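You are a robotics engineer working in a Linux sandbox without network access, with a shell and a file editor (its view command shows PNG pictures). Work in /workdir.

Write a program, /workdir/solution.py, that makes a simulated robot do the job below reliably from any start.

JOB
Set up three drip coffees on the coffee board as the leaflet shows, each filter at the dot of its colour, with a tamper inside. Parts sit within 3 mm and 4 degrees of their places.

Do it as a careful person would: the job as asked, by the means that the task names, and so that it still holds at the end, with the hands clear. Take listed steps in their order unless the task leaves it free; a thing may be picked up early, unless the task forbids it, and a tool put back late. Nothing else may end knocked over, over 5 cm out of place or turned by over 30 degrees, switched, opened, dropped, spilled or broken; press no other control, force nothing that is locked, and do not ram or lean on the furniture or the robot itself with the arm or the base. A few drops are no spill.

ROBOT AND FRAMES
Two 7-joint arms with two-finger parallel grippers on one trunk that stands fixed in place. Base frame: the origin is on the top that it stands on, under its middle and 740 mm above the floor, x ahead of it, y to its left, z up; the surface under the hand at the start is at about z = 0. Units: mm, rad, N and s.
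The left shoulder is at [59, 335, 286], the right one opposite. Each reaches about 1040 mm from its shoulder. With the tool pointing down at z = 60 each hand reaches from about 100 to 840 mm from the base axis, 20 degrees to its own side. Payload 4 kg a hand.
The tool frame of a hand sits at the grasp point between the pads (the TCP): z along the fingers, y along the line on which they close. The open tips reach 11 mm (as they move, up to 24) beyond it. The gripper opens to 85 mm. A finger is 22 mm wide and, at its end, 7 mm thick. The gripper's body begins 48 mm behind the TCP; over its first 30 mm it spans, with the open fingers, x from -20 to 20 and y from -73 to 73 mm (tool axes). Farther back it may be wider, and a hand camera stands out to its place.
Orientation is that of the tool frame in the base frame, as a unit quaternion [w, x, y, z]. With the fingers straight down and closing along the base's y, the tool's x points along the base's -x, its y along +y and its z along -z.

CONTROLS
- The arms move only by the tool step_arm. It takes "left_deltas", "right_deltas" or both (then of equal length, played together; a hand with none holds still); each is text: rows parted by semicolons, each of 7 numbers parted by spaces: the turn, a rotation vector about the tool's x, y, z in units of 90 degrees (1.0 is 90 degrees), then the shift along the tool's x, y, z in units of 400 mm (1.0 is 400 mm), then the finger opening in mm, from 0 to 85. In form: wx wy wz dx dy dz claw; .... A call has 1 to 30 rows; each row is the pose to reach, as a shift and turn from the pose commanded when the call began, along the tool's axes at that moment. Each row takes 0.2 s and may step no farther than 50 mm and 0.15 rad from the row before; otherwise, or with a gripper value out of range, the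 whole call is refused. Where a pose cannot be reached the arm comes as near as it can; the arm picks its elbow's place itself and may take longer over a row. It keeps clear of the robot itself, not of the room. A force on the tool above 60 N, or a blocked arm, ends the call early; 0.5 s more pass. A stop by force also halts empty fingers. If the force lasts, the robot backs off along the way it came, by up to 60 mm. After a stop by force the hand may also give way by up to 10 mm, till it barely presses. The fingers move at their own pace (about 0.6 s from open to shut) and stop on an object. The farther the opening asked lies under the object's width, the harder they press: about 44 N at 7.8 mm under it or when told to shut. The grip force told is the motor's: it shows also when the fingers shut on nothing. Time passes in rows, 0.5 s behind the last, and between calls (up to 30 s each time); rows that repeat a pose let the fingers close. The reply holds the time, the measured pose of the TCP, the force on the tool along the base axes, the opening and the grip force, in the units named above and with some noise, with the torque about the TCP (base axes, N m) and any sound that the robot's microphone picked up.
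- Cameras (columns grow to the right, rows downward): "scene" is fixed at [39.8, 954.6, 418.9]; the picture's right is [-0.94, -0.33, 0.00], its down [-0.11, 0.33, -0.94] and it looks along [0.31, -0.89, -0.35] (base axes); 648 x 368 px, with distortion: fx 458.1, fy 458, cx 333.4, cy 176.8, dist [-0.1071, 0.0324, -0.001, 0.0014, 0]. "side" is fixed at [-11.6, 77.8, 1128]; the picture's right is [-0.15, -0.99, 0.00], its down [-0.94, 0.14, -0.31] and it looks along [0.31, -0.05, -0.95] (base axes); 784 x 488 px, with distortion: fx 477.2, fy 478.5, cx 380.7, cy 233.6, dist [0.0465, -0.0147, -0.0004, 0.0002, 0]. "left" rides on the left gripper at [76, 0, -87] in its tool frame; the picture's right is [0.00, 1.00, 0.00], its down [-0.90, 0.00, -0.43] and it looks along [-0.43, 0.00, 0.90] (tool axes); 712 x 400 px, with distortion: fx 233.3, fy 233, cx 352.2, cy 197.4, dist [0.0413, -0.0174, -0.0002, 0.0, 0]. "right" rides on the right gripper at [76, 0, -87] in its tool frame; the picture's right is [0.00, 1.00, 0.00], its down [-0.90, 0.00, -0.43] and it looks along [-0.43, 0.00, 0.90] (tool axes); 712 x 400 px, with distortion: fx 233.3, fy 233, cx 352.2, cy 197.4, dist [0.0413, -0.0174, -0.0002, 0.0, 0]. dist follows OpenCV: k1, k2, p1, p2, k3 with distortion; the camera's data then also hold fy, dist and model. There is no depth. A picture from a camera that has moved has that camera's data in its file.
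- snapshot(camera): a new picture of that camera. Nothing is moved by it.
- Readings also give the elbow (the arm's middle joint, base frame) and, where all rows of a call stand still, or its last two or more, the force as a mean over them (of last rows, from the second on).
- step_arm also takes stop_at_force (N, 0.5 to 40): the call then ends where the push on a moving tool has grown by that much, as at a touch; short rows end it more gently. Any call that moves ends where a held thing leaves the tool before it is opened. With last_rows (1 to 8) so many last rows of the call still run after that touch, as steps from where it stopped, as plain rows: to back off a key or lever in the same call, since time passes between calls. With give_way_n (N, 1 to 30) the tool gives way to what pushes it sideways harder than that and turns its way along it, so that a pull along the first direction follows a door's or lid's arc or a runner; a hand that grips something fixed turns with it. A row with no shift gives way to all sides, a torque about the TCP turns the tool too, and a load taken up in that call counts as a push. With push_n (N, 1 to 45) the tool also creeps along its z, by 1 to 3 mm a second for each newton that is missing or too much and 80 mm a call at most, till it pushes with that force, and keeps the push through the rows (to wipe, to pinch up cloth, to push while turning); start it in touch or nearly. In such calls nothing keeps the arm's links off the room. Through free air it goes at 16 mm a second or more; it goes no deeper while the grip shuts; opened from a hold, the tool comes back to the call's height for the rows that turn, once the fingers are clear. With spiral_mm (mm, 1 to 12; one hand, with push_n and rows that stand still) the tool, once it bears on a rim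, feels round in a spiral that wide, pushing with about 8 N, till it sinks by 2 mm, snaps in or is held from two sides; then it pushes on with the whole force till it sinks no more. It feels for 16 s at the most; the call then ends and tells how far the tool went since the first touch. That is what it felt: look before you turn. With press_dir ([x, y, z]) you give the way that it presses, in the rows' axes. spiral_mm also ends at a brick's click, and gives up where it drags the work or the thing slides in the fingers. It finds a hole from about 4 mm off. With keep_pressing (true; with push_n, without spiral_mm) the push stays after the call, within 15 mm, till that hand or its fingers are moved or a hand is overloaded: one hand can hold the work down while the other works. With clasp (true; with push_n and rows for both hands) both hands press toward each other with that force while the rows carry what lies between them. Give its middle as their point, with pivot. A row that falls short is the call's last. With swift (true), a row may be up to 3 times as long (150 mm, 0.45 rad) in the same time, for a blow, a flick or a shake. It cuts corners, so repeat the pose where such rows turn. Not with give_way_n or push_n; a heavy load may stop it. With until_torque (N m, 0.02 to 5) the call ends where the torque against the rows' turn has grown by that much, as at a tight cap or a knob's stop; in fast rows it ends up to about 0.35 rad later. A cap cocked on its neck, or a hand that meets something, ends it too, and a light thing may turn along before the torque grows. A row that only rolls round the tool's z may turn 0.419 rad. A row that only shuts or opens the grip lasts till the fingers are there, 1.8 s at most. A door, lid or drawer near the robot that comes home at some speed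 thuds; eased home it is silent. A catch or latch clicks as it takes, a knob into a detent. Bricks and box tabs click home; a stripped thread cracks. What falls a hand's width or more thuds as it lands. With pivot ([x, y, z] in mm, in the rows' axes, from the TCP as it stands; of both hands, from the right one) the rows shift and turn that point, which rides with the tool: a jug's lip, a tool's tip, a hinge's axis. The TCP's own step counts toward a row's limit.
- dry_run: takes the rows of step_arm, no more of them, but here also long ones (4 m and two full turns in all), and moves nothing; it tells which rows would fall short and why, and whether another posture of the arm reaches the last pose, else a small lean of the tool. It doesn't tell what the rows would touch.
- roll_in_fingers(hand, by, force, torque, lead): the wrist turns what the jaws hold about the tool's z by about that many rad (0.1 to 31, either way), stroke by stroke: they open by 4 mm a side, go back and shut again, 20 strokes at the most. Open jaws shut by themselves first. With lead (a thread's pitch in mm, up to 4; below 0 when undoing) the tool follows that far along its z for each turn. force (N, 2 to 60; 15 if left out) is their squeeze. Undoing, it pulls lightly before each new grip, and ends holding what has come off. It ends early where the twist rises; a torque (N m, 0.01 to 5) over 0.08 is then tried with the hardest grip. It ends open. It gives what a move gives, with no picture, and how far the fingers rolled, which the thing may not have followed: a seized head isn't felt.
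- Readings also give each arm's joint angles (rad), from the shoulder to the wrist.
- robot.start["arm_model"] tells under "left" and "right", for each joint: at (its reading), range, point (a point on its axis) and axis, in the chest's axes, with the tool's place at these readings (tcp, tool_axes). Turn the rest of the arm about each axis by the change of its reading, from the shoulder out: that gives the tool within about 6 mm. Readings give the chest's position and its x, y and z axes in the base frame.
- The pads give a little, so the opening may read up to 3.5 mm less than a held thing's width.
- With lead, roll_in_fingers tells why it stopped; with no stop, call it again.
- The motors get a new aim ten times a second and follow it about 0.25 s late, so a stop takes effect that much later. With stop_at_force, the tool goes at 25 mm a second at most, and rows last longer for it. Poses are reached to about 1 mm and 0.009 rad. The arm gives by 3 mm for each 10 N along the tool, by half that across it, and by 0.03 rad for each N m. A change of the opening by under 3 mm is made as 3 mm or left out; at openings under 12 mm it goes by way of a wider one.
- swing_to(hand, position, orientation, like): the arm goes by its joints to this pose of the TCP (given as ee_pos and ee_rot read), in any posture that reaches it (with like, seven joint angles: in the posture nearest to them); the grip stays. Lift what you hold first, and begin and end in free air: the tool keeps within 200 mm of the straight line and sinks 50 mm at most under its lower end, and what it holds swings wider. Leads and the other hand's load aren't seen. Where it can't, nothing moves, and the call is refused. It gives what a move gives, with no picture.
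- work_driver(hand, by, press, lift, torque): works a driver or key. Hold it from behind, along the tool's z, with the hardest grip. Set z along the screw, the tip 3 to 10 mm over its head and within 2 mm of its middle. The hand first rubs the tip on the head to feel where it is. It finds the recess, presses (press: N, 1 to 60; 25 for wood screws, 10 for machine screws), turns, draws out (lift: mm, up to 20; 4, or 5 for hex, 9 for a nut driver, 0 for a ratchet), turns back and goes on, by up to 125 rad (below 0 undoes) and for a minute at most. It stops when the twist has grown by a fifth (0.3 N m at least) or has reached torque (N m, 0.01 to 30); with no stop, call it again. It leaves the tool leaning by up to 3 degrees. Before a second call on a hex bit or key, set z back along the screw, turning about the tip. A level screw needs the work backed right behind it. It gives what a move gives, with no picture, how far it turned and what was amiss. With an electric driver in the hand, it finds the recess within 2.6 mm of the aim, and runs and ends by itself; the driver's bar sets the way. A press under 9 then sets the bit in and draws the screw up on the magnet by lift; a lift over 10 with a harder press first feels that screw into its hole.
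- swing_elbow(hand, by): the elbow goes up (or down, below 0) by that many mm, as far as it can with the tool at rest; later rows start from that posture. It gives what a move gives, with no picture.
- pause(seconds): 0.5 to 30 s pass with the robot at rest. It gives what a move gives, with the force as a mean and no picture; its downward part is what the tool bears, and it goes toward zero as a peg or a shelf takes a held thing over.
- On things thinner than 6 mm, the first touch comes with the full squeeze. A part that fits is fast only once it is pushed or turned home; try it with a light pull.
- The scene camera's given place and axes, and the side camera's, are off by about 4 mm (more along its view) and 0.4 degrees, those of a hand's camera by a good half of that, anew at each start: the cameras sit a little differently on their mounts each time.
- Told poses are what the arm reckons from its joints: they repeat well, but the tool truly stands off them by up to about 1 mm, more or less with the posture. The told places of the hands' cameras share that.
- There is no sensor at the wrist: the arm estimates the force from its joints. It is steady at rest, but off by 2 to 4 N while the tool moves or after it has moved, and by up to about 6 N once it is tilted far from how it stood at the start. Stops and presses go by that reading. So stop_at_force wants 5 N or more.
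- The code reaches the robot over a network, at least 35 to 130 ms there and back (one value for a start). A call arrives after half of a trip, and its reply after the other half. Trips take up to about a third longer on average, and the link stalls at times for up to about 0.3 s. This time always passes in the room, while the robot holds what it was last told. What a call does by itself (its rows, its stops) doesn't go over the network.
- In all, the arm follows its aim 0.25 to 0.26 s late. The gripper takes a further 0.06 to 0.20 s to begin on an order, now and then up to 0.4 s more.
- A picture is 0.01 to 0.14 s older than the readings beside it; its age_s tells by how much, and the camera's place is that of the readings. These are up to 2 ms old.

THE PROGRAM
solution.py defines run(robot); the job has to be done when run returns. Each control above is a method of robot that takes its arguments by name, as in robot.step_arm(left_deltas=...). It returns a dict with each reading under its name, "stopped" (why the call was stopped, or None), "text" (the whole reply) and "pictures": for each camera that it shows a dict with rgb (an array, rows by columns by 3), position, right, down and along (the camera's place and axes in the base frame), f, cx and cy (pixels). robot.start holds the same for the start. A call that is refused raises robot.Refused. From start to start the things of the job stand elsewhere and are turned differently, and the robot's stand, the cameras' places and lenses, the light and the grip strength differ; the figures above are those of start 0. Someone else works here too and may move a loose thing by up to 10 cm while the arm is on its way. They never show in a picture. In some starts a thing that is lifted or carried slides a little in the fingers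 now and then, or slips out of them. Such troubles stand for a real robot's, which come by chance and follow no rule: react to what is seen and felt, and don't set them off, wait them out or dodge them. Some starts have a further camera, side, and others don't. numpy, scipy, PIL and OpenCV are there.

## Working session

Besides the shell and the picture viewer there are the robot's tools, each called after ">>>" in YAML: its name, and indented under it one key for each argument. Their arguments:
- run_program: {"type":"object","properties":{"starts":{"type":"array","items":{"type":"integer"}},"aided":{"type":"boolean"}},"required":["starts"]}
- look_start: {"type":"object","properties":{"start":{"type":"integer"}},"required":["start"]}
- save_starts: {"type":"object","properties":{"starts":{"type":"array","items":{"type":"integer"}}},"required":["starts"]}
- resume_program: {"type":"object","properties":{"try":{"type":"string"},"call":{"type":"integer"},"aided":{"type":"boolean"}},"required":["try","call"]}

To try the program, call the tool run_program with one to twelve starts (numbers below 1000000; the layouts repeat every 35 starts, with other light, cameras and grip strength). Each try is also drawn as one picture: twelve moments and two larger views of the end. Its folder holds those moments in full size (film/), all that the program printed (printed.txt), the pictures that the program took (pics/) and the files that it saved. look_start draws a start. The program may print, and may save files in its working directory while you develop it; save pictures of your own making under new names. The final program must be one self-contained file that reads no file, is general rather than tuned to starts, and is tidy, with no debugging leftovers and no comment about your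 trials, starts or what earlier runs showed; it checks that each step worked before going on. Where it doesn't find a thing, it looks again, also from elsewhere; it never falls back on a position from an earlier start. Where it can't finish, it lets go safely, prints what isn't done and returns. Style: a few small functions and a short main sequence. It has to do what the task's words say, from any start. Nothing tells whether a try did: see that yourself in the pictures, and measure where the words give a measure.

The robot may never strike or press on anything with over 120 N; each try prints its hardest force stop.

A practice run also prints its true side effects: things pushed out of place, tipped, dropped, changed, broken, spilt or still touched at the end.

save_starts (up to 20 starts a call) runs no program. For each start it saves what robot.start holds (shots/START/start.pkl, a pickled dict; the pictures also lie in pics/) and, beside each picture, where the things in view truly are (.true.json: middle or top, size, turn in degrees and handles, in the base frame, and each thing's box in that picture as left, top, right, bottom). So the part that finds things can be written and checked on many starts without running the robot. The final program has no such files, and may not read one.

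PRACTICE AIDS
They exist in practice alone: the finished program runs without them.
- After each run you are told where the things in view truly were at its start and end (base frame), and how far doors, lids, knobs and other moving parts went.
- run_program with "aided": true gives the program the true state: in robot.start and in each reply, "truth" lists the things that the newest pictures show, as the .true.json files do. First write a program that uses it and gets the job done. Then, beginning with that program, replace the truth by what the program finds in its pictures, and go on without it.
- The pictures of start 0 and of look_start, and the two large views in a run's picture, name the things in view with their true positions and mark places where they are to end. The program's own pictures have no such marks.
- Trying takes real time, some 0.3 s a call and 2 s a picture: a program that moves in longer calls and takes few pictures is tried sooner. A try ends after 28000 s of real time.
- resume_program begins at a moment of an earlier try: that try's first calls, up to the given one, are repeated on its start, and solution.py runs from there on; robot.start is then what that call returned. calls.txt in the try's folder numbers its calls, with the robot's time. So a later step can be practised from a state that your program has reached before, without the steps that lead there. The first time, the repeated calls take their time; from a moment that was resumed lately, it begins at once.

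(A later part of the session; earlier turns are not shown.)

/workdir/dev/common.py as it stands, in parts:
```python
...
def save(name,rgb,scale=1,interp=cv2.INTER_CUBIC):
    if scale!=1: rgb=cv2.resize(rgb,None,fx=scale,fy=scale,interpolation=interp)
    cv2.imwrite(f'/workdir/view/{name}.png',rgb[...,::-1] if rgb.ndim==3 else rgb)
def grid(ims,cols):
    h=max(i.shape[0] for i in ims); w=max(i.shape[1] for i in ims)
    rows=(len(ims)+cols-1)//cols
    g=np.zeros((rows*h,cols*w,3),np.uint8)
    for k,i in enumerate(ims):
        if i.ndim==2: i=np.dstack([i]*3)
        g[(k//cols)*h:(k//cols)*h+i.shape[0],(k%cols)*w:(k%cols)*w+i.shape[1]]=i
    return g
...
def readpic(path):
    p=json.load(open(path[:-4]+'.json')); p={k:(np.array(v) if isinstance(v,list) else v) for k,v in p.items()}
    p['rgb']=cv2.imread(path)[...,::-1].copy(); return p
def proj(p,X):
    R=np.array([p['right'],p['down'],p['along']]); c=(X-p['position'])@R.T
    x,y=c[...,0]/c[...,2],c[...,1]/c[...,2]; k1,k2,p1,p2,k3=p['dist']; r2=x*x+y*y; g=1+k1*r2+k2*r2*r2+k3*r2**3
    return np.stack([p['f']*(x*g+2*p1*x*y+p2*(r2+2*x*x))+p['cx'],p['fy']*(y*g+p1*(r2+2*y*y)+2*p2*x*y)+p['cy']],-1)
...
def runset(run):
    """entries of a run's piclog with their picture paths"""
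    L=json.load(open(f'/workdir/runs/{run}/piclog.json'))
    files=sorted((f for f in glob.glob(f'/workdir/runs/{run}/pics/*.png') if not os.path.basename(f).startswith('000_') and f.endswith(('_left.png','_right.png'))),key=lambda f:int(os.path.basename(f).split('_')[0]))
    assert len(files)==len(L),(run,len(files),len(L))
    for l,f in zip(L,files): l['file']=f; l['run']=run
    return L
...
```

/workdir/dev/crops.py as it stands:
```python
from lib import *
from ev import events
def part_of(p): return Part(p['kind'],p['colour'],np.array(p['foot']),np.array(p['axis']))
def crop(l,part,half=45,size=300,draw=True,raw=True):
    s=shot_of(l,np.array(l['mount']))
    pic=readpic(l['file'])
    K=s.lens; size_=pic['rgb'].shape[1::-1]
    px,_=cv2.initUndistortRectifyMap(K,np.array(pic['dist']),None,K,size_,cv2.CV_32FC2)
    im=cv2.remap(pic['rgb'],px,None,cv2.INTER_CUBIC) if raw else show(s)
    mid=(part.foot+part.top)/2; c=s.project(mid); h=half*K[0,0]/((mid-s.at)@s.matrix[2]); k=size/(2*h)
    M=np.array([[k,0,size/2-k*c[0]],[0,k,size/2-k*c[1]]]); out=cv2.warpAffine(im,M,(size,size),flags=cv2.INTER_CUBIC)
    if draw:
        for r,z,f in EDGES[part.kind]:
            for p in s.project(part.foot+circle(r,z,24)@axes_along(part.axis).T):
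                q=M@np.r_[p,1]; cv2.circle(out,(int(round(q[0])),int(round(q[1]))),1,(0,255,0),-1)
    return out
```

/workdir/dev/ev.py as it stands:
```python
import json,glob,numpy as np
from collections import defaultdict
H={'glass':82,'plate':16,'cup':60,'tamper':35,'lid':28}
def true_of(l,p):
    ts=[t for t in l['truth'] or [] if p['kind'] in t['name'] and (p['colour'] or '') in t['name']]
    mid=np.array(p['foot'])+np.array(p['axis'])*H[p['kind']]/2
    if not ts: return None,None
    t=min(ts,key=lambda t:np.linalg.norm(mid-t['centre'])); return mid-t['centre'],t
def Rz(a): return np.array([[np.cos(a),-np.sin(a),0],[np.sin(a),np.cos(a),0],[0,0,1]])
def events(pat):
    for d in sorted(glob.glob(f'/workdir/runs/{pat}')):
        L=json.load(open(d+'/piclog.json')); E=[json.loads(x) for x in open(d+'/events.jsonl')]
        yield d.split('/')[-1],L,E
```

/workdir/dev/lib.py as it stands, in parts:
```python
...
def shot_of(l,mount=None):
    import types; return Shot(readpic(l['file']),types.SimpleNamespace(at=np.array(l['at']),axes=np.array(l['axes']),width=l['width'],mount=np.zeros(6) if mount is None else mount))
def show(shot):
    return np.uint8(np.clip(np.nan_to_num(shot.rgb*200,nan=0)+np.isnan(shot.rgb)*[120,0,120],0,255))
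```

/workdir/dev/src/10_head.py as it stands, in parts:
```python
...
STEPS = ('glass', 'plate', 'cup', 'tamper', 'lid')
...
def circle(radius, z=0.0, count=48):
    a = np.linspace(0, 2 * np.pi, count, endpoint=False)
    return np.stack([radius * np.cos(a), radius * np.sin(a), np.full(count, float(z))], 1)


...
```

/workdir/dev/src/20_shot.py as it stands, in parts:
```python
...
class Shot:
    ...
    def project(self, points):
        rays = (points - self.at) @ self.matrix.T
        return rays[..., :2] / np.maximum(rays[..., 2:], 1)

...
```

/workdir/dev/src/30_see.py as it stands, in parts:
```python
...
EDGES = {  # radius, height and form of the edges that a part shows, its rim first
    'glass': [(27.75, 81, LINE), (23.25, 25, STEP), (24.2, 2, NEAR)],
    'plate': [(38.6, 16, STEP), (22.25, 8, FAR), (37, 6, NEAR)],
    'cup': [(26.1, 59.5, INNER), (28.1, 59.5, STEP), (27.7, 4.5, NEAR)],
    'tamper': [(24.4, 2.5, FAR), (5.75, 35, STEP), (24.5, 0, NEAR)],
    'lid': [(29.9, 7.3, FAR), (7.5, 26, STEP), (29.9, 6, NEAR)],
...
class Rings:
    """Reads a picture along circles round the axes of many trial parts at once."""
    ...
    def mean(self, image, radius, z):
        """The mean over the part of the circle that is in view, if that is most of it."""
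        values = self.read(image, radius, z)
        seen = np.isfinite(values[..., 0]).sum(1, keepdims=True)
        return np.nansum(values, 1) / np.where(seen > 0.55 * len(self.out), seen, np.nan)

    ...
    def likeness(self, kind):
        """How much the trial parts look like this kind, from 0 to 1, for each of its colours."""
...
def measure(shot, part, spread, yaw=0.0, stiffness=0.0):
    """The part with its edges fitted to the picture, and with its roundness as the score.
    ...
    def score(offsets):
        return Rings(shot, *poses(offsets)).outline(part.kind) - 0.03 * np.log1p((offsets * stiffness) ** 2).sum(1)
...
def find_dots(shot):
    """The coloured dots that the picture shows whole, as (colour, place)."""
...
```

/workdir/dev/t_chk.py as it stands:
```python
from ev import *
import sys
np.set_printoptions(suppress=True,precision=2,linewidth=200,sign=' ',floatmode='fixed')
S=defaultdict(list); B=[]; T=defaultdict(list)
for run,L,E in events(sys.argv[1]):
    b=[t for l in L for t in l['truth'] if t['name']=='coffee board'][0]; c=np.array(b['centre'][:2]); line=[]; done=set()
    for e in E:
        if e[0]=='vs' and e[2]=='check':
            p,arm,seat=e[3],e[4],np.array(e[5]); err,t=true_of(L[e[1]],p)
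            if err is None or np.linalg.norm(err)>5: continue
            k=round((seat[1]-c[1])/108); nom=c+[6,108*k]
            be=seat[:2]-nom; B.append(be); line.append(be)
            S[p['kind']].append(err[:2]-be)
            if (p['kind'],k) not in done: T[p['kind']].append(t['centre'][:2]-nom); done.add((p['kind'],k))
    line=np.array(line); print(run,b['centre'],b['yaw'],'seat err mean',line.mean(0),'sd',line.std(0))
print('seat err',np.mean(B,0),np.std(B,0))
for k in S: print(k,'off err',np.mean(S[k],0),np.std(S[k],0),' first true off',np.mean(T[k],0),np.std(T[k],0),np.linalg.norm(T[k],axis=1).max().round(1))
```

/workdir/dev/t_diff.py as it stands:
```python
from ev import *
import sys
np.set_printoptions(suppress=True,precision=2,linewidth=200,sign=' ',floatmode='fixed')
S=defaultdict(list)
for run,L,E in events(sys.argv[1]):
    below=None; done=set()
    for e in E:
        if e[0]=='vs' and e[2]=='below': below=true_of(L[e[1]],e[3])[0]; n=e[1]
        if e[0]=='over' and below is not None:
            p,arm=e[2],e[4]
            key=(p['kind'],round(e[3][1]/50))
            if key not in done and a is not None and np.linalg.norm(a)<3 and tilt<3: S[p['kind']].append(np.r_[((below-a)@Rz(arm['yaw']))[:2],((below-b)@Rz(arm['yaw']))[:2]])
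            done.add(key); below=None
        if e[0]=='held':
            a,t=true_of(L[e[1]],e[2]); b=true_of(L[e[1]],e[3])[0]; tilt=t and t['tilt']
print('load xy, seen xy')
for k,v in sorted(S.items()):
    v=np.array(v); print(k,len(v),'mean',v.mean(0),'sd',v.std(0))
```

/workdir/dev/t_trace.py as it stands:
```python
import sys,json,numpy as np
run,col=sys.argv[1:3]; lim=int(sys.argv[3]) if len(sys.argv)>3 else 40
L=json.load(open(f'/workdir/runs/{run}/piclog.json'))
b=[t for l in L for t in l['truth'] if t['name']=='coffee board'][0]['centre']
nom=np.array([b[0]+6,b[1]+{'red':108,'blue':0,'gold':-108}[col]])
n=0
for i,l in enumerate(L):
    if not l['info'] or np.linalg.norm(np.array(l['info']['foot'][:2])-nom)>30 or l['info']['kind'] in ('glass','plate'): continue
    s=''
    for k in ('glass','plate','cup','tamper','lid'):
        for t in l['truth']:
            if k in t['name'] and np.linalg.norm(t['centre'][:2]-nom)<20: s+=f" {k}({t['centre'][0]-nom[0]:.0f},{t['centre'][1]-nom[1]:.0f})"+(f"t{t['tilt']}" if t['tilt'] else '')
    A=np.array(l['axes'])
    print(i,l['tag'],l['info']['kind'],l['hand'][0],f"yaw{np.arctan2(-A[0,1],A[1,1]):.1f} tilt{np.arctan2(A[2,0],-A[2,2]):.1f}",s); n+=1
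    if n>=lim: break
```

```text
truly, at the start (base frame, mm): small coffee glass middle [191.0, 150.0, 41.0], turned -175.0 degrees; red drip plate middle [378.0, 366.0, 8.0], turned -31.0 degrees; red filter cup middle [452.0, 125.0, 30.0], turned 71.0 degrees; coffee tamper middle [322.0, -257.0, 18.0], turned 29.0 degrees; red filter lid middle [208.0, -35.0, 14.0], turned 142.0 degrees; small coffee glass middle [505.0, 474.0, 41.0], turned 179.0 degrees; blue drip plate middle [88.0, 210.0, 8.0], turned 18.0 degrees; blue filter cup middle [435.0, -235.0, 30.0], turned -159.0 degrees; coffee tamper middle [527.0, -298.0, 18.0], turned 2.0 degrees; blue filter lid middle [468.0, 18.0, 14.0], turned -143.0 degrees; small coffee glass middle [542.0, 379.0, 41.0], turned 46.0 degrees; gold drip plate middle [326.0, 535.0, 8.0], turned -32.0 degrees; gold filter cup middle [461.0, -140.0, 30.0], turned 38.0 degrees; coffee tamper middle [641.0, -344.0, 18.0], turned -143.0 degrees; gold filter lid middle [268.0, -383.0, 14.0], turned 64.0 degrees; leaflet middle [640.0, 74.0, 133.0], turned -89.0 degrees
truly, at the end (base frame, mm): small coffee glass middle [345.0, 208.0, 57.0], turned -144.0 degrees; red drip plate middle [343.0, 208.0, 100.0], turned -30.0 degrees; red filter cup middle [344.0, 208.0, 126.0], turned 75.0 degrees; coffee tamper middle [343.0, 207.0, 136.0], turned 72.0 degrees; red filter lid middle [344.0, 207.0, 164.0], turned 140.0 degrees; small coffee glass middle [343.0, -8.0, 57.0], turned 96.0 degrees; blue drip plate middle [344.0, 101.0, 100.0], turned -64.0 degrees; blue filter cup middle [345.0, 100.0, 126.0], turned 129.0 degrees; coffee tamper middle [344.0, 100.0, 136.0], turned 32.0 degrees; blue filter lid middle [344.0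, 100.0, 164.0], turned -7.0 degrees; small coffee glass middle [344.0, 100.0, 57.0], turned 1.0 degrees; gold drip plate middle [344.0, -8.0, 100.0], turned -134.0 degrees; gold filter cup middle [344.0, -8.0, 126.0], turned 23.0 degrees; coffee tamper middle [345.0, -8.0, 136.0], turned -93.0 degrees; gold filter lid middle [344.0, -8.0, 164.0], turned 126.0 degrees
 [-4.9 -0.4 40.7]
  held  [0.2 0.3 -0.4] lean -0.1 score 1.00 err [-1.9 -0.0 -0.9] tilt 0 tool tilt 0.21
  dots 0 rms  [0.0 0.0] [0.00] 
  below gold cup score 1.00 err [-1.2 0.2 0.0] tilt 0 off [0.4 -0.1]
  NO DOTS
  held  [-0.0 0.5 0.2] lean 0.2 score 1.00 err [-1.3 0.0 -0.2] tilt 0 tool tilt 0.21
  over gold lid [0.7 -0.2 11.9]
  seated gold lid [-0.4 -0.2 0.3]
  check gold lid score 0.92 err [-1.2 0.2 0.0] tilt 0 off [0.3 0.1]
All three coffees are set up.
robot time 561.6 wall 901 cpu 67
                                                                                                                                                                                                                                                                                                                                                                                                                                                                                                                                                                                                                                                                                                                                                                                                                                                                                                                                                                                                                                                                                                                                                                                                                                                                                                                                                                                                                                                                                                                                                                                           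                                                                                                                                                                                                                                                                                                                                                                                                                                                                                     .

start 22: the program ran to its end; ended at 839 s after 428 calls; force stops 0; side effects: none; picture: runs/018_start22/film.png
truly, at the start (base frame, mm): small coffee glass middle [220.0, 288.0, 41.0], turned -148.0 degrees; red drip plate middle [324.0, 446.0, 8.0], turned -168.0 degrees; red filter cup middle [378.0, -40.0, 30.0], turned 40.0 degrees; coffee tamper middle [283.0, -295.0, 18.0], turned 85.0 degrees; red filter lid middle [168.0, -283.0, 14.0], turned 72.0 degrees; small coffee glass middle [149.0, 399.0, 41.0], turned -109.0 degrees; blue drip plate middle [477.0, 538.0, 8.0], turned 48.0 degrees; blue filter cup middle [167.0, 155.0, 30.0], turned -56.0 degrees; coffee tamper middle [375.0, -230.0, 18.0], turned -30.0 degrees; blue filter lid middle [531.0, -156.0, 14.0], turned -12.0 degrees; small coffee glass middle [506.0, 420.0, 41.0], turned -163.0 degrees; gold drip plate middle [164.0, 594.0, 8.0], turned -22.0 degrees; gold filter cup middle [161.0, 36.0, 30.0], turned 159.0 degrees; coffee tamper middle [622.0, -225.0, 18.0], turned 15.0 degrees; gold filter lid middle [278.0, -50.0, 14.0], turned -138.0 degrees; coffee tin lid middle [650.0, 600.0, 92.0], turned -90.0 degrees
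truly, at the end (base frame, mm): small coffee glass middle [344.0, 309.0, 57.0], turned -153.0 degrees; red drip plate middle [344.0, 309.0, 100.0], turned 179.0 degrees; red filter cup middle [345.0, 309.0, 126.0], turned 85.0 degrees; coffee tamper middle [344.0, 201.0, 136.0], turned 131.0 degrees; red filter lid middle [344.0, 308.0, 164.0], turned -58.0 degrees; small coffee glass middle [149.0, 399.0, 41.0], turned -109.0 degrees; blue drip plate middle [345.0, 200.0, 100.0], turned 23.0 degrees; blue filter cup middle [344.0, 201.0, 126.0], turned 8.0 degrees; blue filter lid middle [344.0, 201.0, 164.0], turned -35.0 degrees; small coffee glass middle [345.0, 200.0, 57.0], turned 160.0 degrees; gold drip plate middle [164.0, 594.0, 8.0], turned -22.0 degrees; gold filter cup middle [161.0, 36.0, 30.0], turned 159.0 degrees; coffee tamper middle [622.0, -225.0, 18.0], turned 15.0 degrees; gold filter lid middle [278.0, -50.0, 14.0], turned -138.0 degrees
score 0.97 err [0.1 0.6 -0.9] tilt 0 tool tilt -0.21
  below blue cup score 1.00 err [0.2 0.1 0.0] tilt 0 off [0.0 0.5]
  held  [-0.0 0.3 0.2] lean 0.1 score 0.98 err [-0.1 0.8 -0.6] tilt 0 tool tilt -0.21
  over blue lid [-0.2 -0.3 11.6]
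  seated blue lid [0.0 0.2 -0.1]
  check blue lid score 0.91 err [-0.6 -0.1 0.0] tilt 0 off [-0.3 0.4]
Not done: glass at the gold dot, plate at the gold dot, cup at the gold dot, tamper at the gold dot, lid at the gold dot
robot time 839.4 wall 1172 cpu 159
                                                                                                                                                                                                                                                                                                                                                                                                                                                                                                                                                                                                                                                                                                                                                                                                                                                                                                                                                                                                                                                                                                                                                                                                                                                                                                                                                                                                                                                                                                                                                                                                                                                                                                                                                                                                                                                                                                                                                                                                                                                                                .

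start 23: the program ran to its end; ended at 561 s after 392 calls; force stops 0; side effects: none; picture: runs/018_start23/film.png
truly, at the start (base frame, mm): small coffee glass middle [456.0, 125.0, 41.0], turned 84.0 degrees; red drip plate middle [235.0, 416.0, 8.0], turned 67.0 degrees; red filter cup middle [610.0, -384.0, 30.0], turned -29.0 degrees; coffee tamper middle [318.0, -339.0, 18.0], turned -163.0 degrees; red filter lid middle [198.0, -190.0, 14.0], turned 170.0 degrees; small coffee glass middle [201.0, 177.0, 41.0], turned -62.0 degrees; blue drip plate middle [527.0, 390.0, 8.0], turned -103.0 degrees; blue filter cup middle [462.0, -116.0, 30.0], turned -25.0 degrees; coffee tamper middle [364.0, -466.0, 18.0], turned 150.0 degrees; blue filter lid middle [436.0, -258.0, 14.0], turned 94.0 degrees; small coffee glass middle [405.0, 323.0, 41.0], turned -180.0 degrees; gold drip plate middle [185.0, -3.0, 8.0], turned -15.0 degrees; gold filter cup middle [231.0, -362.0, 30.0], turned -86.0 degrees; coffee tamper middle [481.0, -411.0, 18.0], turned -91.0 degrees; gold filter lid middle [173.0, -439.0, 14.0], turned -89.0 degrees; leaflet middle [628.0, 66.0, 133.0], turned -91.0 degrees
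truly, at the end (base frame, mm): small coffee glass middle [344.0, 108.0, 57.0], turned 73.0 degrees; red drip plate middle [344.0, 106.0, 100.0], turned -162.0 degrees; red filter cup middle [345.0, 108.0, 126.0], turned 63.0 degrees; coffee tamper middle [345.0, 108.0, 136.0], turned -104.0 degrees; red filter lid middle [345.0, 108.0, 164.0], turned -179.0 degrees; small coffee glass middle [344.0, -2.0, 57.0], turned -74.0 degrees; blue drip plate middle [344.0, -1.0, 100.0], turned 170.0 degrees; blue filter cup middle [344.0, 0.0, 126.0], turned 10.0 degrees; coffee tamper middle [344.0, -110.0, 136.0], turned -147.0 degrees; blue filter lid middle [344.0, 0.0, 164.0], turned 133.0 degrees; small coffee glass middle [344.0, -108.0, 57.0], turned 109.0 degrees; gold drip plate middle [343.0, -107.0, 100.0], turned -2.0 degrees; gold filter cup middle [345.0, -109.0, 126.0], turned 70.0 degrees; coffee tamper middle [345.0, 0.0, 136.0], turned -31.0 degrees; gold filter lid middle [344.0, -108.0, 164.0], turned 97.0 degrees
0.81 err [0.8 0.8 0.0] tilt 0 w 14.8 in tool [-0.1 0.6 39.2]
  held  [0.1 0.1 -0.4] lean -0.1 score 0.97 err [1.3 0.3 -0.2] tilt 0 tool tilt -0.00
  below gold cup score 1.00 err [0.9 0.8 0.0] tilt 0 off [0.7 -1.4]
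  held  [0.1 0.0 0.2] lean -0.2 score 0.98 err [0.3 0.9 -0.0] tilt 0 tool tilt -0.00
  over gold lid [-0.0 -0.5 11.5]
  seated gold lid [-0.1 0.8 0.4]
  check gold lid score 0.95 err [0.6 0.9 0.0] tilt 0 off [-0.3 -0.1]
All three coffees are set up.
robot time 560.9 wall 945 cpu 63
                                                                                                                                                                                                                                                                                                                                                                                                                                                                                                                                                                                                                                                                                                                                                                                                                                                                                                                                                                                                                                                                                                                                                                                                                                                                                                                                                                                                                                                                                                                                                                                                                                                                                                                                                                                                                                                                                                                                                                                                                                                                                .
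```

```bash
cd /workdir/runs; cat > /workdir/dev/odd.sh <<'E'
#!/bin/bash
for d in "$@"; do echo "=== $d"; grep -v -E '^  (far|near|grip|held  |below|over|seated|check|dots [0-9]|NO DOTS)|^t[0-9.]+ plan .*\(|^board|^  [a-z ]+\[.*;|^ *\.$|DRIFT' /workdir/runs/$d/printed.txt | cut -c1-${W:-230} | uniq | head -${N:-22}; done
E
chmod +x /workdir/dev/odd.sh; /workdir/dev/odd.sh 018_start11 018_start16 018_start18 018_start19 018_start20 018_start22
```

```text
=== 018_start11
  t131.6 MOVED glass [134 211 0] -> [72 173 0] score 0.84 err [0.1 0.1 0.0]
  held SLID [0.3 0.4 1.7] lean 0.1 score 0.99 err [0.4 -0.1 -0.4] tilt 4 tool tilt 0.03
the gold plate is not where it was; trying again
  t292.4 NEW gold plate [185 365 0] 0.76 err [0.3 0.4 0.0]
  t386.5 ODD move left [536.9 -160.7 231.4] yaw 0.56 tilt -0.21 err [8.8 4.3 -49.6] w 45.9 F [-0.4, -0.5, -0.4] q [0.83 1.04 -0.18 0.59 0.37 1.50 1.64] stopped in row 4 (left hand): the held thing left the tool; the commanded pose
the gold cup slipped out of the fingers; trying again
no upright gold cup was found
t558.3 plan tamper [240 -332 0] None inf
Not done: cup at the gold dot, tamper at the gold dot, lid at the gold dot
robot time 674.6 wall 1043 cpu 100
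=== 018_start16
the gold plate is not where it was; trying again
  t275.2 NEW gold plate [178 350 0] 0.76 err [-0.7 -0.9 0.0]
the gold plate is not where it was; trying again
  t295.2 NEW gold plate [178 350 0] 0.76 err [-0.7 -0.6 0.0]
the gold plate is not where it was; trying again
  t315.2 NEW gold plate [179 350 0] 0.76 err [-0.2 -1.1 0.0]
the gold plate is not where it was; trying again
  t335.2 NEW gold plate [179 350 0] 0.76 err [-0.3 -0.8 0.0]
the gold plate is not where it was; trying again
  t355.6 NEW gold plate [178 350 0] 0.76 err [-0.7 -0.7 0.0]
the gold plate is not where it was; trying again
  t376.0 NEW gold plate [179 350 0] 0.76 err [-0.5 -0.8 0.0]
the gold plate is not where it was; trying again
  t396.3 NEW gold plate [179 350 0] 0.76 err [-0.3 -0.8 0.0]
the gold plate is not where it was; trying again
  t416.5 NEW gold plate [179 350 0] 0.76 err [-0.3 -0.6 0.0]
the gold plate is not where it was; trying again
  t436.6 NEW gold plate [178 350 0] 0.76 err [-0.7 -0.9 0.0]
the gold plate is not where it was; trying again
t530.3 plan tamper [470 -365 0] None inf
  held SLID [0.8 1.3 0.5] lean -0.6 score 0.90 err [0.1 1.5 -0.5] tilt 1 tool tilt -0.00
Not done: plate at the gold dot, cup at the gold dot, tamper at the gold dot, lid at the gold dot
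=== 018_start18
  held SLID [2.2 -0.3 4.9] lean 0.7 score 0.95 err [1.4 -0.4 -0.4] tilt 1 tool tilt 0.22
the glass is not where it was; trying again
  t173.4 NEW glass [168 273 0] 0.36 err [1.4 -0.7 0.0]
the glass is not where it was; trying again
  t190.8 NEW glass [168 274 0] 0.36 err [1.5 -0.4 0.0]
the glass is not where it was; trying again
  t208.3 NEW glass [168 274 0] 0.39 err [1.4 -0.5 0.0]
the glass is not where it was; trying again
  t225.7 NEW glass [169 273 0] 0.39 err [1.5 -0.6 0.0]
the glass is not where it was; trying again
  t243.2 NEW glass [169 274 0] 0.41 err [1.6 -0.5 0.0]
the glass is not where it was; trying again
  t260.8 NEW glass [168 273 0] 0.38 err [1.1 -0.8 0.0]
the glass is not where it was; trying again
  t278.3 NEW glass [168 273 0] 0.34 err [1.4 -0.7 0.0]
the glass is not where it was; trying again
  t295.6 NEW glass [168 273 0] 0.36 err [1.1 -1.0 0.0]
the glass is not where it was; trying again
  t354.0 NEW glass [168 273 0] 0.37 err [1.3 -0.9 0.0]
  t359.8 NEW glass [347 100 24] 0.51 err [2.2 0.5 8.0]
the glass is not where it was; trying again
  t386.0 NEW glass [348 101 24] 0.54 err [3.2 0.6 8.0]
=== 018_start19
the glass is not where it was; trying again
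  t155.8 NEW glass [190 358 0] 0.42 err [-1.0 0.8 0.0]
the glass is not where it was; trying again
  t175.7 NEW glass [190 358 0] 0.41 err [-0.6 1.1 0.0]
the glass is not where it was; trying again
  t195.4 NEW glass [190 358 0] 0.43 err [-1.0 0.8 0.0]
the glass is not where it was; trying again
  t215.3 NEW glass [190 358 0] 0.40 err [-1.0 0.8 0.0]
the glass is not where it was; trying again
  t235.4 NEW glass [190 358 0] 0.42 err [-1.2 1.0 0.0]
the glass is not where it was; trying again
  t255.2 NEW glass [190 358 0] 0.42 err [-0.8 0.8 0.0]
the glass is not where it was; trying again
  t283.1 NEW glass [190 358 0] 0.41 err [-0.8 0.7 0.0]
the glass is not where it was; trying again
  t302.9 NEW glass [190 358 0] 0.39 err [-1.0 1.0 0.0]
the glass is not where it was; trying again
  t322.6 NEW glass [190 358 0] 0.41 err [-1.0 1.0 0.0]
the glass is not where it was; trying again
  t342.4 NEW glass [191 358 0] 0.42 err [-0.5 0.9 0.0]
t415.6 plan blue plate [420 612 0] None inf
  tight way 6
=== 018_start20
the glass is not where it was; trying again
  t194.1 NEW glass [179 289 0] 0.43 err [1.3 -0.9 0.0]
the glass is not where it was; trying again
  t214.4 NEW glass [179 289 0] 0.40 err [1.4 -0.5 0.0]
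the glass is not where it was; trying again
  t242.6 NEW glass [179 289 0] 0.41 err [1.3 -0.7 0.0]
the glass is not where it was; trying again
  t260.6 NEW glass [179 289 0] 0.39 err [1.0 -0.6 0.0]
the glass is not where it was; trying again
  t278.2 NEW glass [179 290 0] 0.39 err [1.1 -0.4 0.0]
the glass is not where it was; trying again
  t298.6 NEW glass [179 289 0] 0.42 err [1.4 -1.0 0.0]
the glass is not where it was; trying again
  t316.4 NEW glass [179 289 0] 0.43 err [1.2 -0.6 0.0]
the glass is not where it was; trying again
  t333.8 NEW glass [179 289 0] 0.43 err [1.2 -0.6 0.0]
the glass is not where it was; trying again
  t351.5 NEW glass [179 289 0] 0.42 err [1.2 -0.8 0.0]
the glass is not where it was; trying again
  t369.2 NEW glass [179 289 0] 0.39 err [1.2 -0.8 0.0]
the glass is not where it was; trying again
  t386.9 NEW glass [179 290 0] 0.40 err [1.3 -0.5 0.0]
=== 018_start22
  held SLID [-2.1 -0.1 0.2] lean 1.2 score 1.00 err [-1.6 0.1 0.3] tilt 0 tool tilt 0.42
the glass is not where it was; trying again
  t243.7 NEW glass [149 400 0] 0.68 err [0.4 0.6 0.0]
the glass is not where it was; trying again
  t287.1 NEW glass [149 400 0] 0.67 err [0.1 0.6 0.0]
the glass is not where it was; trying again
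  t330.6 NEW glass [149 400 0] 0.60 err [0.3 1.1 0.0]
the glass is not where it was; trying again
  t374.7 NEW glass [149 400 0] 0.65 err [0.2 0.6 0.0]
the glass is not where it was; trying again
  t419.3 NEW glass [149 400 0] 0.63 err [-0.0 0.7 0.0]
the glass is not where it was; trying again
  t463.3 NEW glass [149 400 0] 0.64 err [0.1 1.0 0.0]
the glass is not where it was; trying again
  t506.9 NEW glass [149 400 0] 0.71 err [0.3 0.7 0.0]
the glass is not where it was; trying again
  t550.8 NEW glass [149 400 0] 0.63 err [0.2 0.6 0.0]
the glass is not where it was; trying again
  t594.7 NEW glass [149 400 0] 0.67 err [0.3 0.7 0.0]
the glass is not where it was; trying again
Not done: glass at the gold dot, plate at the gold dot, cup at the gold dot, tamper at the gold dot, lid at the gold dot
robot time 839.4 wall 1172 cpu 159
```

```bash
cd /workdir/dev; export OMP_NUM_THREADS=1 OPENBLAS_NUM_THREADS=1; for s in 16 18 19 20 22 11; do grep -B3 -m1 "not where" ../runs/018_start$s/printed.txt | cut -c1-150; done; cat > t_miss.py <<'E'
from crops import *
import sys
ims=[]
for run in sys.argv[1:]:
    L=runset(run); E=[json.loads(x) for x in open(f'/workdir/runs/{run}/events.jsonl')]
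    ok={e[1] for e in E if e[0]=='vs'}
    for i,l in enumerate(L):
        if l['tag'] in('far','near') and i not in ok:
            p=part_of(l['info']); s=shot_of(l,np.array(l['mount'])); m=measure(s,p,[5,5,0,0])
            print(run,i,l['tag'],p,p.foot.round(),'round',m.score.round(2),'like',Rings(s,m.foot[None]).likeness(p.kind).round(2))
            im=show(s)
            for r,z,f in EDGES[p.kind]:
                for q in s.project(m.foot+circle(r,z,24)): cv2.circle(im,(int(q[0]),int(q[1])),1,(0,255,0),-1)
            ims.append(im[:,60:650]); break
save('c',grid(ims,2))
E
python3 t_miss.py 018_start16 018_start18 018_start19 018_start20 018_start22 018_start11
```

```text
  check blue plate score 1.00 err [-0.5 -0.5 0.0] tilt 0 off [-0.3 0.9]
t252.7 plan gold plate [179 350 0] ('left', '[124.92 0.16 19.56 2.89 -0.59]') 2.71
  far gold plate score 0.72 err [0.8 0.9 0.0] tilt 0
the gold plate is not where it was; trying again
  seated glass [0.4 0.6 -0.0]
  check glass score 1.00 err [0.8 -0.6 0.0] tilt 0 off [-0.4 0.2]
t154.8 plan glass [167 274 0] ('left', '[121.78 -0.48 77.37 2.62 -0.59]') 2.48
the glass is not where it was; trying again
  red lid [410 -98] 0.80 e1; gold plate [475 358] 0.79 e1; blue plate [420 612] 0.79 e1; red cup [302 -381] 0.79 e1; red plate [330 458] 0.78 e1; blue
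t119.1 plan glass [190 358 0] ('left', '[133.25 0.21 77.67 2.88 -0.42]') 1.96
  far glass score 0.50 err [1.4 -0.6 0.0] tilt 0
the glass is not where it was; trying again
  seated glass [-0.2 0.1 0.3]
  check glass score 1.00 err [0.3 -0.2 0.0] tilt 0 off [0.5 -0.2]
t175.4 plan glass [179 290 0] ('left', '[126.03 -0.33 77.37 2.36 -0.59]') 2.49
the glass is not where it was; trying again
  check glass score 1.00 err [-0.1 0.9 0.0] tilt 0 off [1.1 0.4]
t199.0 plan glass [149 400 0] ('left', '[113.81 0.66 77.37 2.62 -0.59]') 2.49
  far glass score 0.51 err [0.3 -0.7 0.0] tilt 0
the glass is not where it was; trying again
  check blue plate score 1.00 err [-0.3 0.1 0.0] tilt 0 off [-0.8 0.3]
t270.2 plan gold plate [186 365 0] ('left', '[134.40 0.25 19.56 2.63 -0.59]') 2.7
  far gold plate score 0.73 err [0.0 0.3 0.0] tilt 0
the gold plate is not where it was; trying again
018_start16 59 near gold plate [178. 350.   0.] round 0.58 like [[0.   0.   0.74]]
018_start18 34 far glass [167. 274.   0.] round 0.76 like [[0.65]]
018_start19 29 near glass [190. 358.   0.] round 0.89 like [[0.65]]
018_start20 35 far glass [179. 290.   0.] round 0.8 like [[0.81]]
018_start22 41 near glass [149. 400.   0.] round 0.75 like [[0.71]]
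018_start11 60 near gold plate [185. 365.   0.] round 0.81 like [[0.   0.   0.78]]
```

View /workdir/view/c.png

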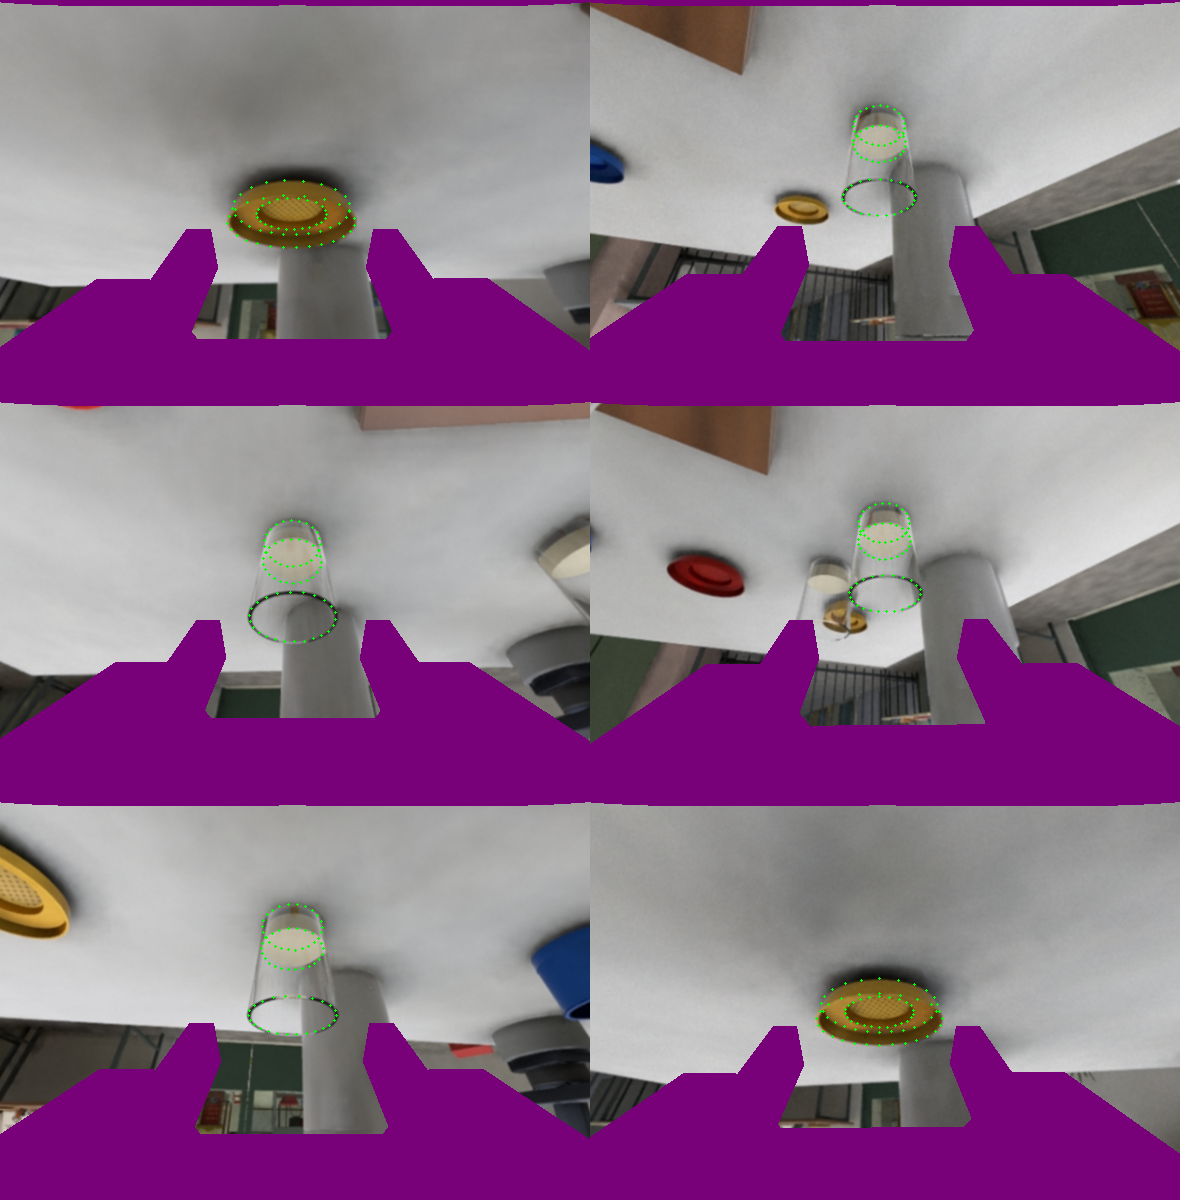

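```bash
cd /workdir/dev; export OMP_NUM_THREADS=1 OPENBLAS_NUM_THREADS=1; N=30 ./odd.sh 018_start12; python3 t_trace.py 018_start12 red 22; grep -A42 "plan red lid" ../runs/018_start12/printed.txt | grep -v "far\|near"| head -36 | cut -c1-140
```

```text
=== 018_start12
  t154.8 ODD move left [452.0 42.4 193.7] yaw -0.11 tilt 0.00 err [-0.5 -0.1 0.6] w 47.1 F [0.2, 1.6, 0.3] q [0.35 0.56 -0.45 1.53 0.26 1.11 2.39] stopped in row 4 (left hand): the held thing left the tool; the commanded pose is n
the glass slipped out of the fingers; trying again
the glass is not where it was; trying again
  t194.8 NEW glass [214 -159 0] 0.77 err [0.5 1.3 0.0]
no upright glass was found
t534.6 plan tamper [254 -507 0] None inf
  held SLID [0.6 -0.4 -6.1] lean -0.2 score 1.00 err [-0.6 0.8 0.4] tilt 0 tool tilt -0.00
  held SLID [-0.2 -0.3 -3.9] lean 0.2 score 1.00 err [0.6 0.4 -0.5] tilt 1 tool tilt 0.00
  held SLID [0.4 0.1 -3.6] lean -0.4 score 1.00 err [0.2 1.0 1.2] tilt 1 tool tilt -0.01
Not done: glass at the gold dot, plate at the gold dot, cup at the gold dot, tamper at the gold dot, lid at the red dot, lid at the gold dot
robot time 844.8 wall 1212 cpu 115
94 hover cup l yaw-0.3 tilt0.0  glass(0,1) plate(1,1) cup(1,1)
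95 check cup l yaw-0.0 tilt0.0  glass(0,1) plate(1,1) cup(1,-1)
106 hover tamper l yaw-0.3 tilt0.2  glass(0,1) plate(1,1) cup(1,-1) tamper(-1,0)t1
107 check tamper l yaw0.0 tilt0.0  glass(0,1) plate(2,2) cup(2,2) tamper(2,3)
123 hover lid r yaw0.3 tilt0.0  glass(0,1) plate(2,2) cup(2,2) tamper(2,3) lid(2,1)
124 check lid r yaw0.0 tilt0.0  glass(0,1) plate(2,2) cup(2,2) tamper(2,3) lid(2,3)
125 far lid r yaw0.3 tilt0.0  glass(0,1) plate(2,2) cup(2,2) tamper(2,3) lid(2,3)
126 near lid r yaw0.4 tilt-0.0  glass(0,1) plate(2,2) cup(2,2) tamper(2,3) lid(2,3)
127 grip lid r yaw0.3 tilt0.0  glass(0,1) plate(1,2) cup(2,2) tamper(2,3) lid(2,3)
129 hover lid r yaw0.4 tilt0.0  glass(0,1) plate(1,2) cup(2,2) tamper(2,3) lid(2,2)
130 check lid r yaw-0.0 tilt-0.0  glass(0,1) plate(1,2) cup(2,2) tamper(2,3) lid(2,3)
131 far lid r yaw0.4 tilt-0.0  glass(0,1) plate(1,2) cup(2,2) tamper(2,3) lid(2,3)
132 near lid r yaw0.4 tilt-0.0  glass(0,1) plate(1,2) cup(2,2) tamper(2,3) lid(2,3)
133 grip lid r yaw0.3 tilt0.0  glass(0,1) plate(1,2) cup(1,3) tamper(2,3) lid(2,4)
135 hover lid r yaw0.3 tilt0.0  glass(0,1) plate(1,2) cup(1,3) tamper(2,3) lid(1,3)
136 check lid r yaw0.0 tilt-0.0  glass(0,1) plate(1,2) cup(1,3) tamper(1,4) lid(1,4)
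137 far lid r yaw0.4 tilt-0.0  glass(0,1) plate(1,2) cup(1,3) tamper(1,4) lid(1,4)
138 near lid r yaw0.4 tilt0.0  glass(0,1) plate(1,2) cup(1,3) tamper(1,4) lid(1,4)
139 grip lid r yaw0.3 tilt-0.0  glass(0,1) plate(1,2) cup(1,3) tamper(1,4) lid(1,4)
141 hover lid r yaw0.3 tilt0.0  glass(0,1) plate(1,2) cup(1,3) tamper(1,4) lid(0,3)t1
142 check lid r yaw-0.0 tilt0.0  glass(0,1) plate(1,2) cup(1,3) tamper(1,4) lid(1,4)
143 far lid r yaw0.4 tilt-0.0  glass(0,1) plate(1,2) cup(1,3) tamper(1,4) lid(1,4)
t593.4 plan red lid [234 -597 0] ('right', '[318.86 0.99 39.47 0.52 0.00]') 0.65
  grip red lid score 1.00 err [-0.9 0.5 0.0] tilt 1 w 14.8 in tool [-0.5 0.7 40.2]
  held SLID [0.6 -0.4 -6.1] lean -0.2 score 1.00 err [-0.6 0.8 0.4] tilt 0 tool tilt -0.00
  dots 0 rms  [0.0 0.0] [0.00] 
  below red cup score 1.00 err [-0.2 0.4 0.0] tilt 0 off [1.4 1.1]
  NO DOTS
  held  [0.1 0.2 -0.4] lean -0.1 score 1.00 err [-0.3 1.2 0.1] tilt 0 tool tilt 0.00
  over red lid [-0.2 0.2 11.0]
  seated red lid [0.8 0.1 -0.5]
  check red lid score 0.97 err [-0.1 0.6 -0.0] tilt 0 off [1.4 2.1]
t622.0 plan red lid [346 12 150] ('right', '[445.44 -0.87 189.47 0.52 0.00]') 0.9
  grip red lid score 0.89 err [0.1 0.3 -0.0] tilt 0 w 14.8 in tool [0.0 0.2 39.6]
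  held  [0.2 0.1 -0.6] lean -0.2 score 1.00 err [0.6 0.6 -0.2] tilt 0 tool tilt 0.00
  dots 0 rms  [0.0 0.0] [0.00] 
  below red cup score 1.00 err [-0.2 0.5 0.0] tilt 0 off [1.1 0.9]
  NO DOTS
  held  [-0.0 -0.2 -0.4] lean -0.2 score 0.98 err [-0.1 0.5 -0.7] tilt 0 tool tilt 0.00
  over red lid [0.2 -0.5 10.0]
  seated red lid [0.4 0.1 -0.0]
  check red lid score 0.97 err [-0.7 1.1 0.0] tilt 0 off [1.0 2.5]
t641.6 plan red lid [345 12 150] ('right', '[445.32 -0.88 189.47 0.52 0.00]') 0.9
  grip red lid score 0.85 err [-0.8 0.2 0.0] tilt 0 w 14.8 in tool [0.8 -0.0 39.1]
  held  [0.4 0.2 -0.3] lean -0.3 score 1.00 err [-0.3 0.7 -0.4] tilt 0 tool tilt 0.00
  dots 0 rms  [0.0 0.0] [0.00] 
  below red cup score 1.00 err [0.1 0.1 0.0] tilt 0 off [0.9 1.6]
  NO DOTS
  held  [0.1 0.1 -0.2] lean 0.0 score 1.00 err [-0.4 0.3 -0.4] tilt 0 tool tilt 0.01
  over red lid [-0.4 0.0 10.6]
  seated red lid [0.6 0.1 -0.6]
  check red lid score 0.91 err [-0.2 0.7 0.0] tilt 0 off [0.5 3.1]
t660.8 plan red lid [345 13 150] ('right', '[445.46 -0.88 189.47 0.52 0.00]') 0.9
  grip red lid score 0.85 err [-0.0 0.6 0.0] tilt 0 w 14.8 in tool [-0.2 0.2 39.5]
  held  [0.3 0.1 -0.4] lean -0.3 score 1.00 err [-0.0 0.4 -0.7] tilt 0 tool tilt -0.00
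  dots 0 rms  [0.0 0.0] [0.00] 
  below red cup score 1.00 err [-0.1 0.6 0.0] tilt 0 off [0.4 2.0]
  NO DOTS
```

```bash
cd /workdir/dev; export OMP_NUM_THREADS=1 OPENBLAS_NUM_THREADS=1; cat > t_lying.py <<'E'
from crops import *
import sys
ims=[]
for run in sys.argv[1:]:
    L=runset(run); n=0
    for i,l in enumerate(L):
        for t in l['truth']:
            if t.get('tilt',0)>30 and any(k in t['name'] for k in STEPS):
                pic=readpic(l['file']); c=np.array(t['centre']); d=np.linalg.norm(pic['position']-c); uv=proj(pic,c)
                if d<470 and 60<uv[0]<650 and 40<uv[1]<290 and n<5:
                    if n==0: print(run,i,t)
                    k=240/(130*233/d); M=np.array([[k,0,120-k*uv[0]],[0,k,120-k*uv[1]]]); ims.append(cv2.warpAffine(pic['rgb'],M,(240,240),flags=cv2.INTER_CUBIC)); n+=1
    while len(ims)%5: ims.append(np.zeros((240,240,3),np.uint8))
save('c',grid(ims,5))
E
python3 t_lying.py 011_start10 011_start17 018_start12 018_start11
```

```text
011_start10 31 {'name': 'small coffee glass', 'centre': [458.0, -55.0, 26.0], 'size': [58.0, 58.0, 82.0], 'yaw': 164.0, 'tilt': 86, 'foot_top_z': [-17.0, 70.0]}
011_start17 43 {'name': 'small coffee glass', 'centre': [513.0, 557.0, 26.0], 'size': [58.0, 58.0, 82.0], 'yaw': 24.0, 'tilt': 86, 'foot_top_z': [-16.0, 69.0]}
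018_start12 31 {'name': 'small coffee glass', 'centre': [412.0, 122.0, 26.0], 'size': [58.0, 58.0, 82.0], 'yaw': 22.0, 'tilt': 86, 'foot_top_z': [-17.0, 70.0]}
018_start11 84 {'name': 'gold filter cup', 'centre': [508.0, -95.0, 29.0], 'size': [56.0, 56.0, 60.0], 'yaw': 23.0, 'tilt': 88, 'foot_top_z': [-4.0, 61.0]}
```

View /workdir/view/c.png

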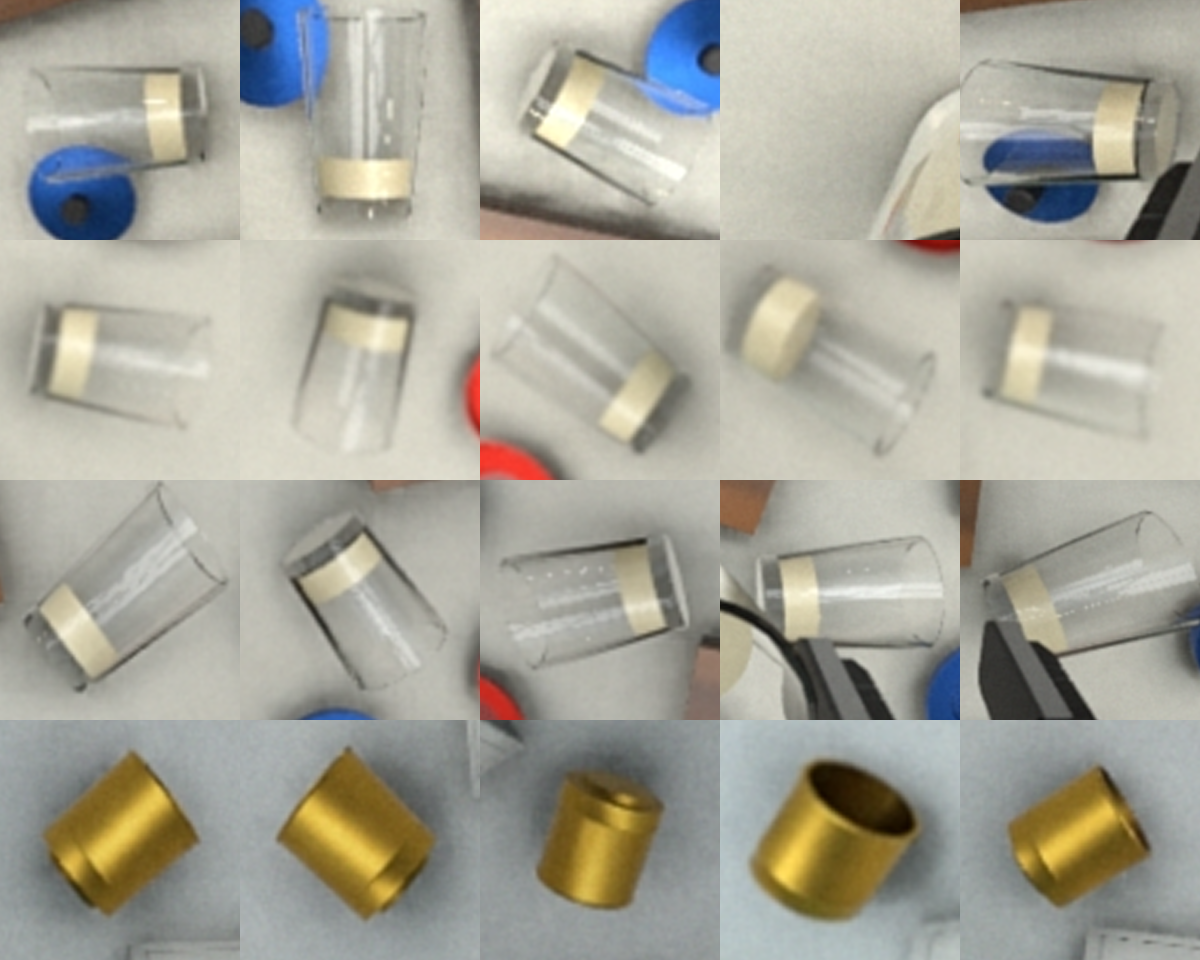

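```bash
cd /workdir/dev; export OMP_NUM_THREADS=1 OPENBLAS_NUM_THREADS=1; grep -A12 "plan tamper" ../runs/018_start12/printed.txt | head -13 | cut -c1-140; python3 t_chk.py '018*' | tail -6; python3 t_diff.py '018*'; cat > t_nom.py <<'E'
from crops import *
import sys
np.set_printoptions(suppress=True,precision=2,linewidth=200,sign=' ',floatmode='fixed')
S=defaultdict(list) if 0 else {}
for run,L,E in events(sys.argv[1]):
    L=runset(run)
    b=[t for l in L for t in l['truth'] if t['name']=='coffee board'][0]; c=np.array(b['centre'][:2],float)
    if b['yaw']!=-90: continue
    from ev import true_of
    for e in E:
        if e[0]=='vs' and e[2]=='below':
            p,arm,seat=e[3],e[4],np.array(e[5]); err,t=true_of(L[e[1]],p); l=L[e[1]]
            s=shot_of(l,np.array(l['mount'])); dots=[(col,d) for col,d in find_dots(s) if abs(d[0]-c[0]+43)<6 and abs((d[1]-c[1]+54)%108-54)<6]
            k=round((seat[1]-c[1])/108); be=seat[:2]-c-[6,108*k]-err[:2]
            S.setdefault(len(dots),[]).append(be)
            if np.linalg.norm(be)>1.6: print(run,e[1],p['kind'],round(arm['tilt'],2),be,[(col,(d[:2]-c+[43,0]).round(1)) for col,d in dots])
for k in sorted(S): print(k,len(S[k]),np.mean(S[k],0),np.std(S[k],0))
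E
python3 t_nom.py '018*'
```

```text
t506.6 plan tamper [201 -374 0] ('left', '[715.97 -1.37 48.83 2.09 0.21]') 2.35
  far tamper score 0.80 err [-1.4 0.7 -0.5] tilt 0
  near tamper score 0.82 err [-1.6 0.1 -0.5] tilt 0
  grip tamper score 0.90 err [-1.2 -0.5 -0.5] tilt 1 w 12.9 in tool [-6.8 -0.3 49.1]
  held  [0.4 -0.7 0.1] lean -0.4 score 1.00 err [-1.0 -1.1 -0.1] tilt 1 tool tilt 0.21
  dots 0 rms  [0.0 0.0] [0.00] 
  below red cup score 1.00 err [-1.3 -0.3 0.0] tilt 0 off [-0.1 -0.6]
  NO DOTS
  held  [-0.0 -0.2 -0.3] lean -0.1 score 1.00 err [-0.4 -1.1 -1.1] tilt 1 tool tilt 0.22
  over tamper [0.1 -0.2 43.3]
  seated tamper [0.5 0.0 -0.2]
  check tamper score 1.00 err [-0.9 -0.5 -0.5] tilt 0 off [1.3 2.4]
t534.6 plan tamper [254 -507 0] None inf
seat err [ 0.21  0.28] [ 0.63  0.59]
glass off err [ 0.01 -0.18] [ 0.31  0.37]  first true off [ 0.26  0.13] [ 0.61  0.68] 2.0
plate off err [-0.01 -0.09] [ 0.46  0.32]  first true off [ 0.27  0.32] [ 0.54  0.70] 1.4
cup off err [-0.17 -0.06] [ 0.37  0.36]  first true off [ 0.38  0.14] [ 0.65  0.71] 2.0
tamper off err [-0.46 -0.10] [ 0.51  0.39]  first true off [ 0.67  0.05] [ 0.64  1.17] 3.6
lid off err [-0.33 -0.30] [ 0.34  0.42]  first true off [ 0.29  0.10] [ 0.63  1.02] 3.6
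load xy, seen xy
cup 21 mean [-0.13  0.05  0.14  0.01] sd [ 0.51  0.41  0.50  0.42]
lid 21 mean [ 0.19  0.01  0.16 -0.09] sd [ 0.54  0.50  0.52  0.53]
plate 21 mean [ 0.29 -0.03  0.17 -0.05] sd [ 0.77  0.51  0.77  0.55]
tamper 20 mean [ 0.07 -0.01  0.15 -0.09] sd [ 0.64  0.47  0.59  0.46]
018_start23 103 cup 0.2 [-1.73 -0.68] []
018_start7 105 cup 0.2 [-2.05  0.73] []
0 36 [ 0.14  0.22] [ 0.73  0.63]
1 35 [-0.02  0.19] [ 0.47  0.44]
2 22 [-0.05 -0.01] [ 0.28  0.50]
3 2 [-0.23 -0.03] [ 0.24  0.62]
```

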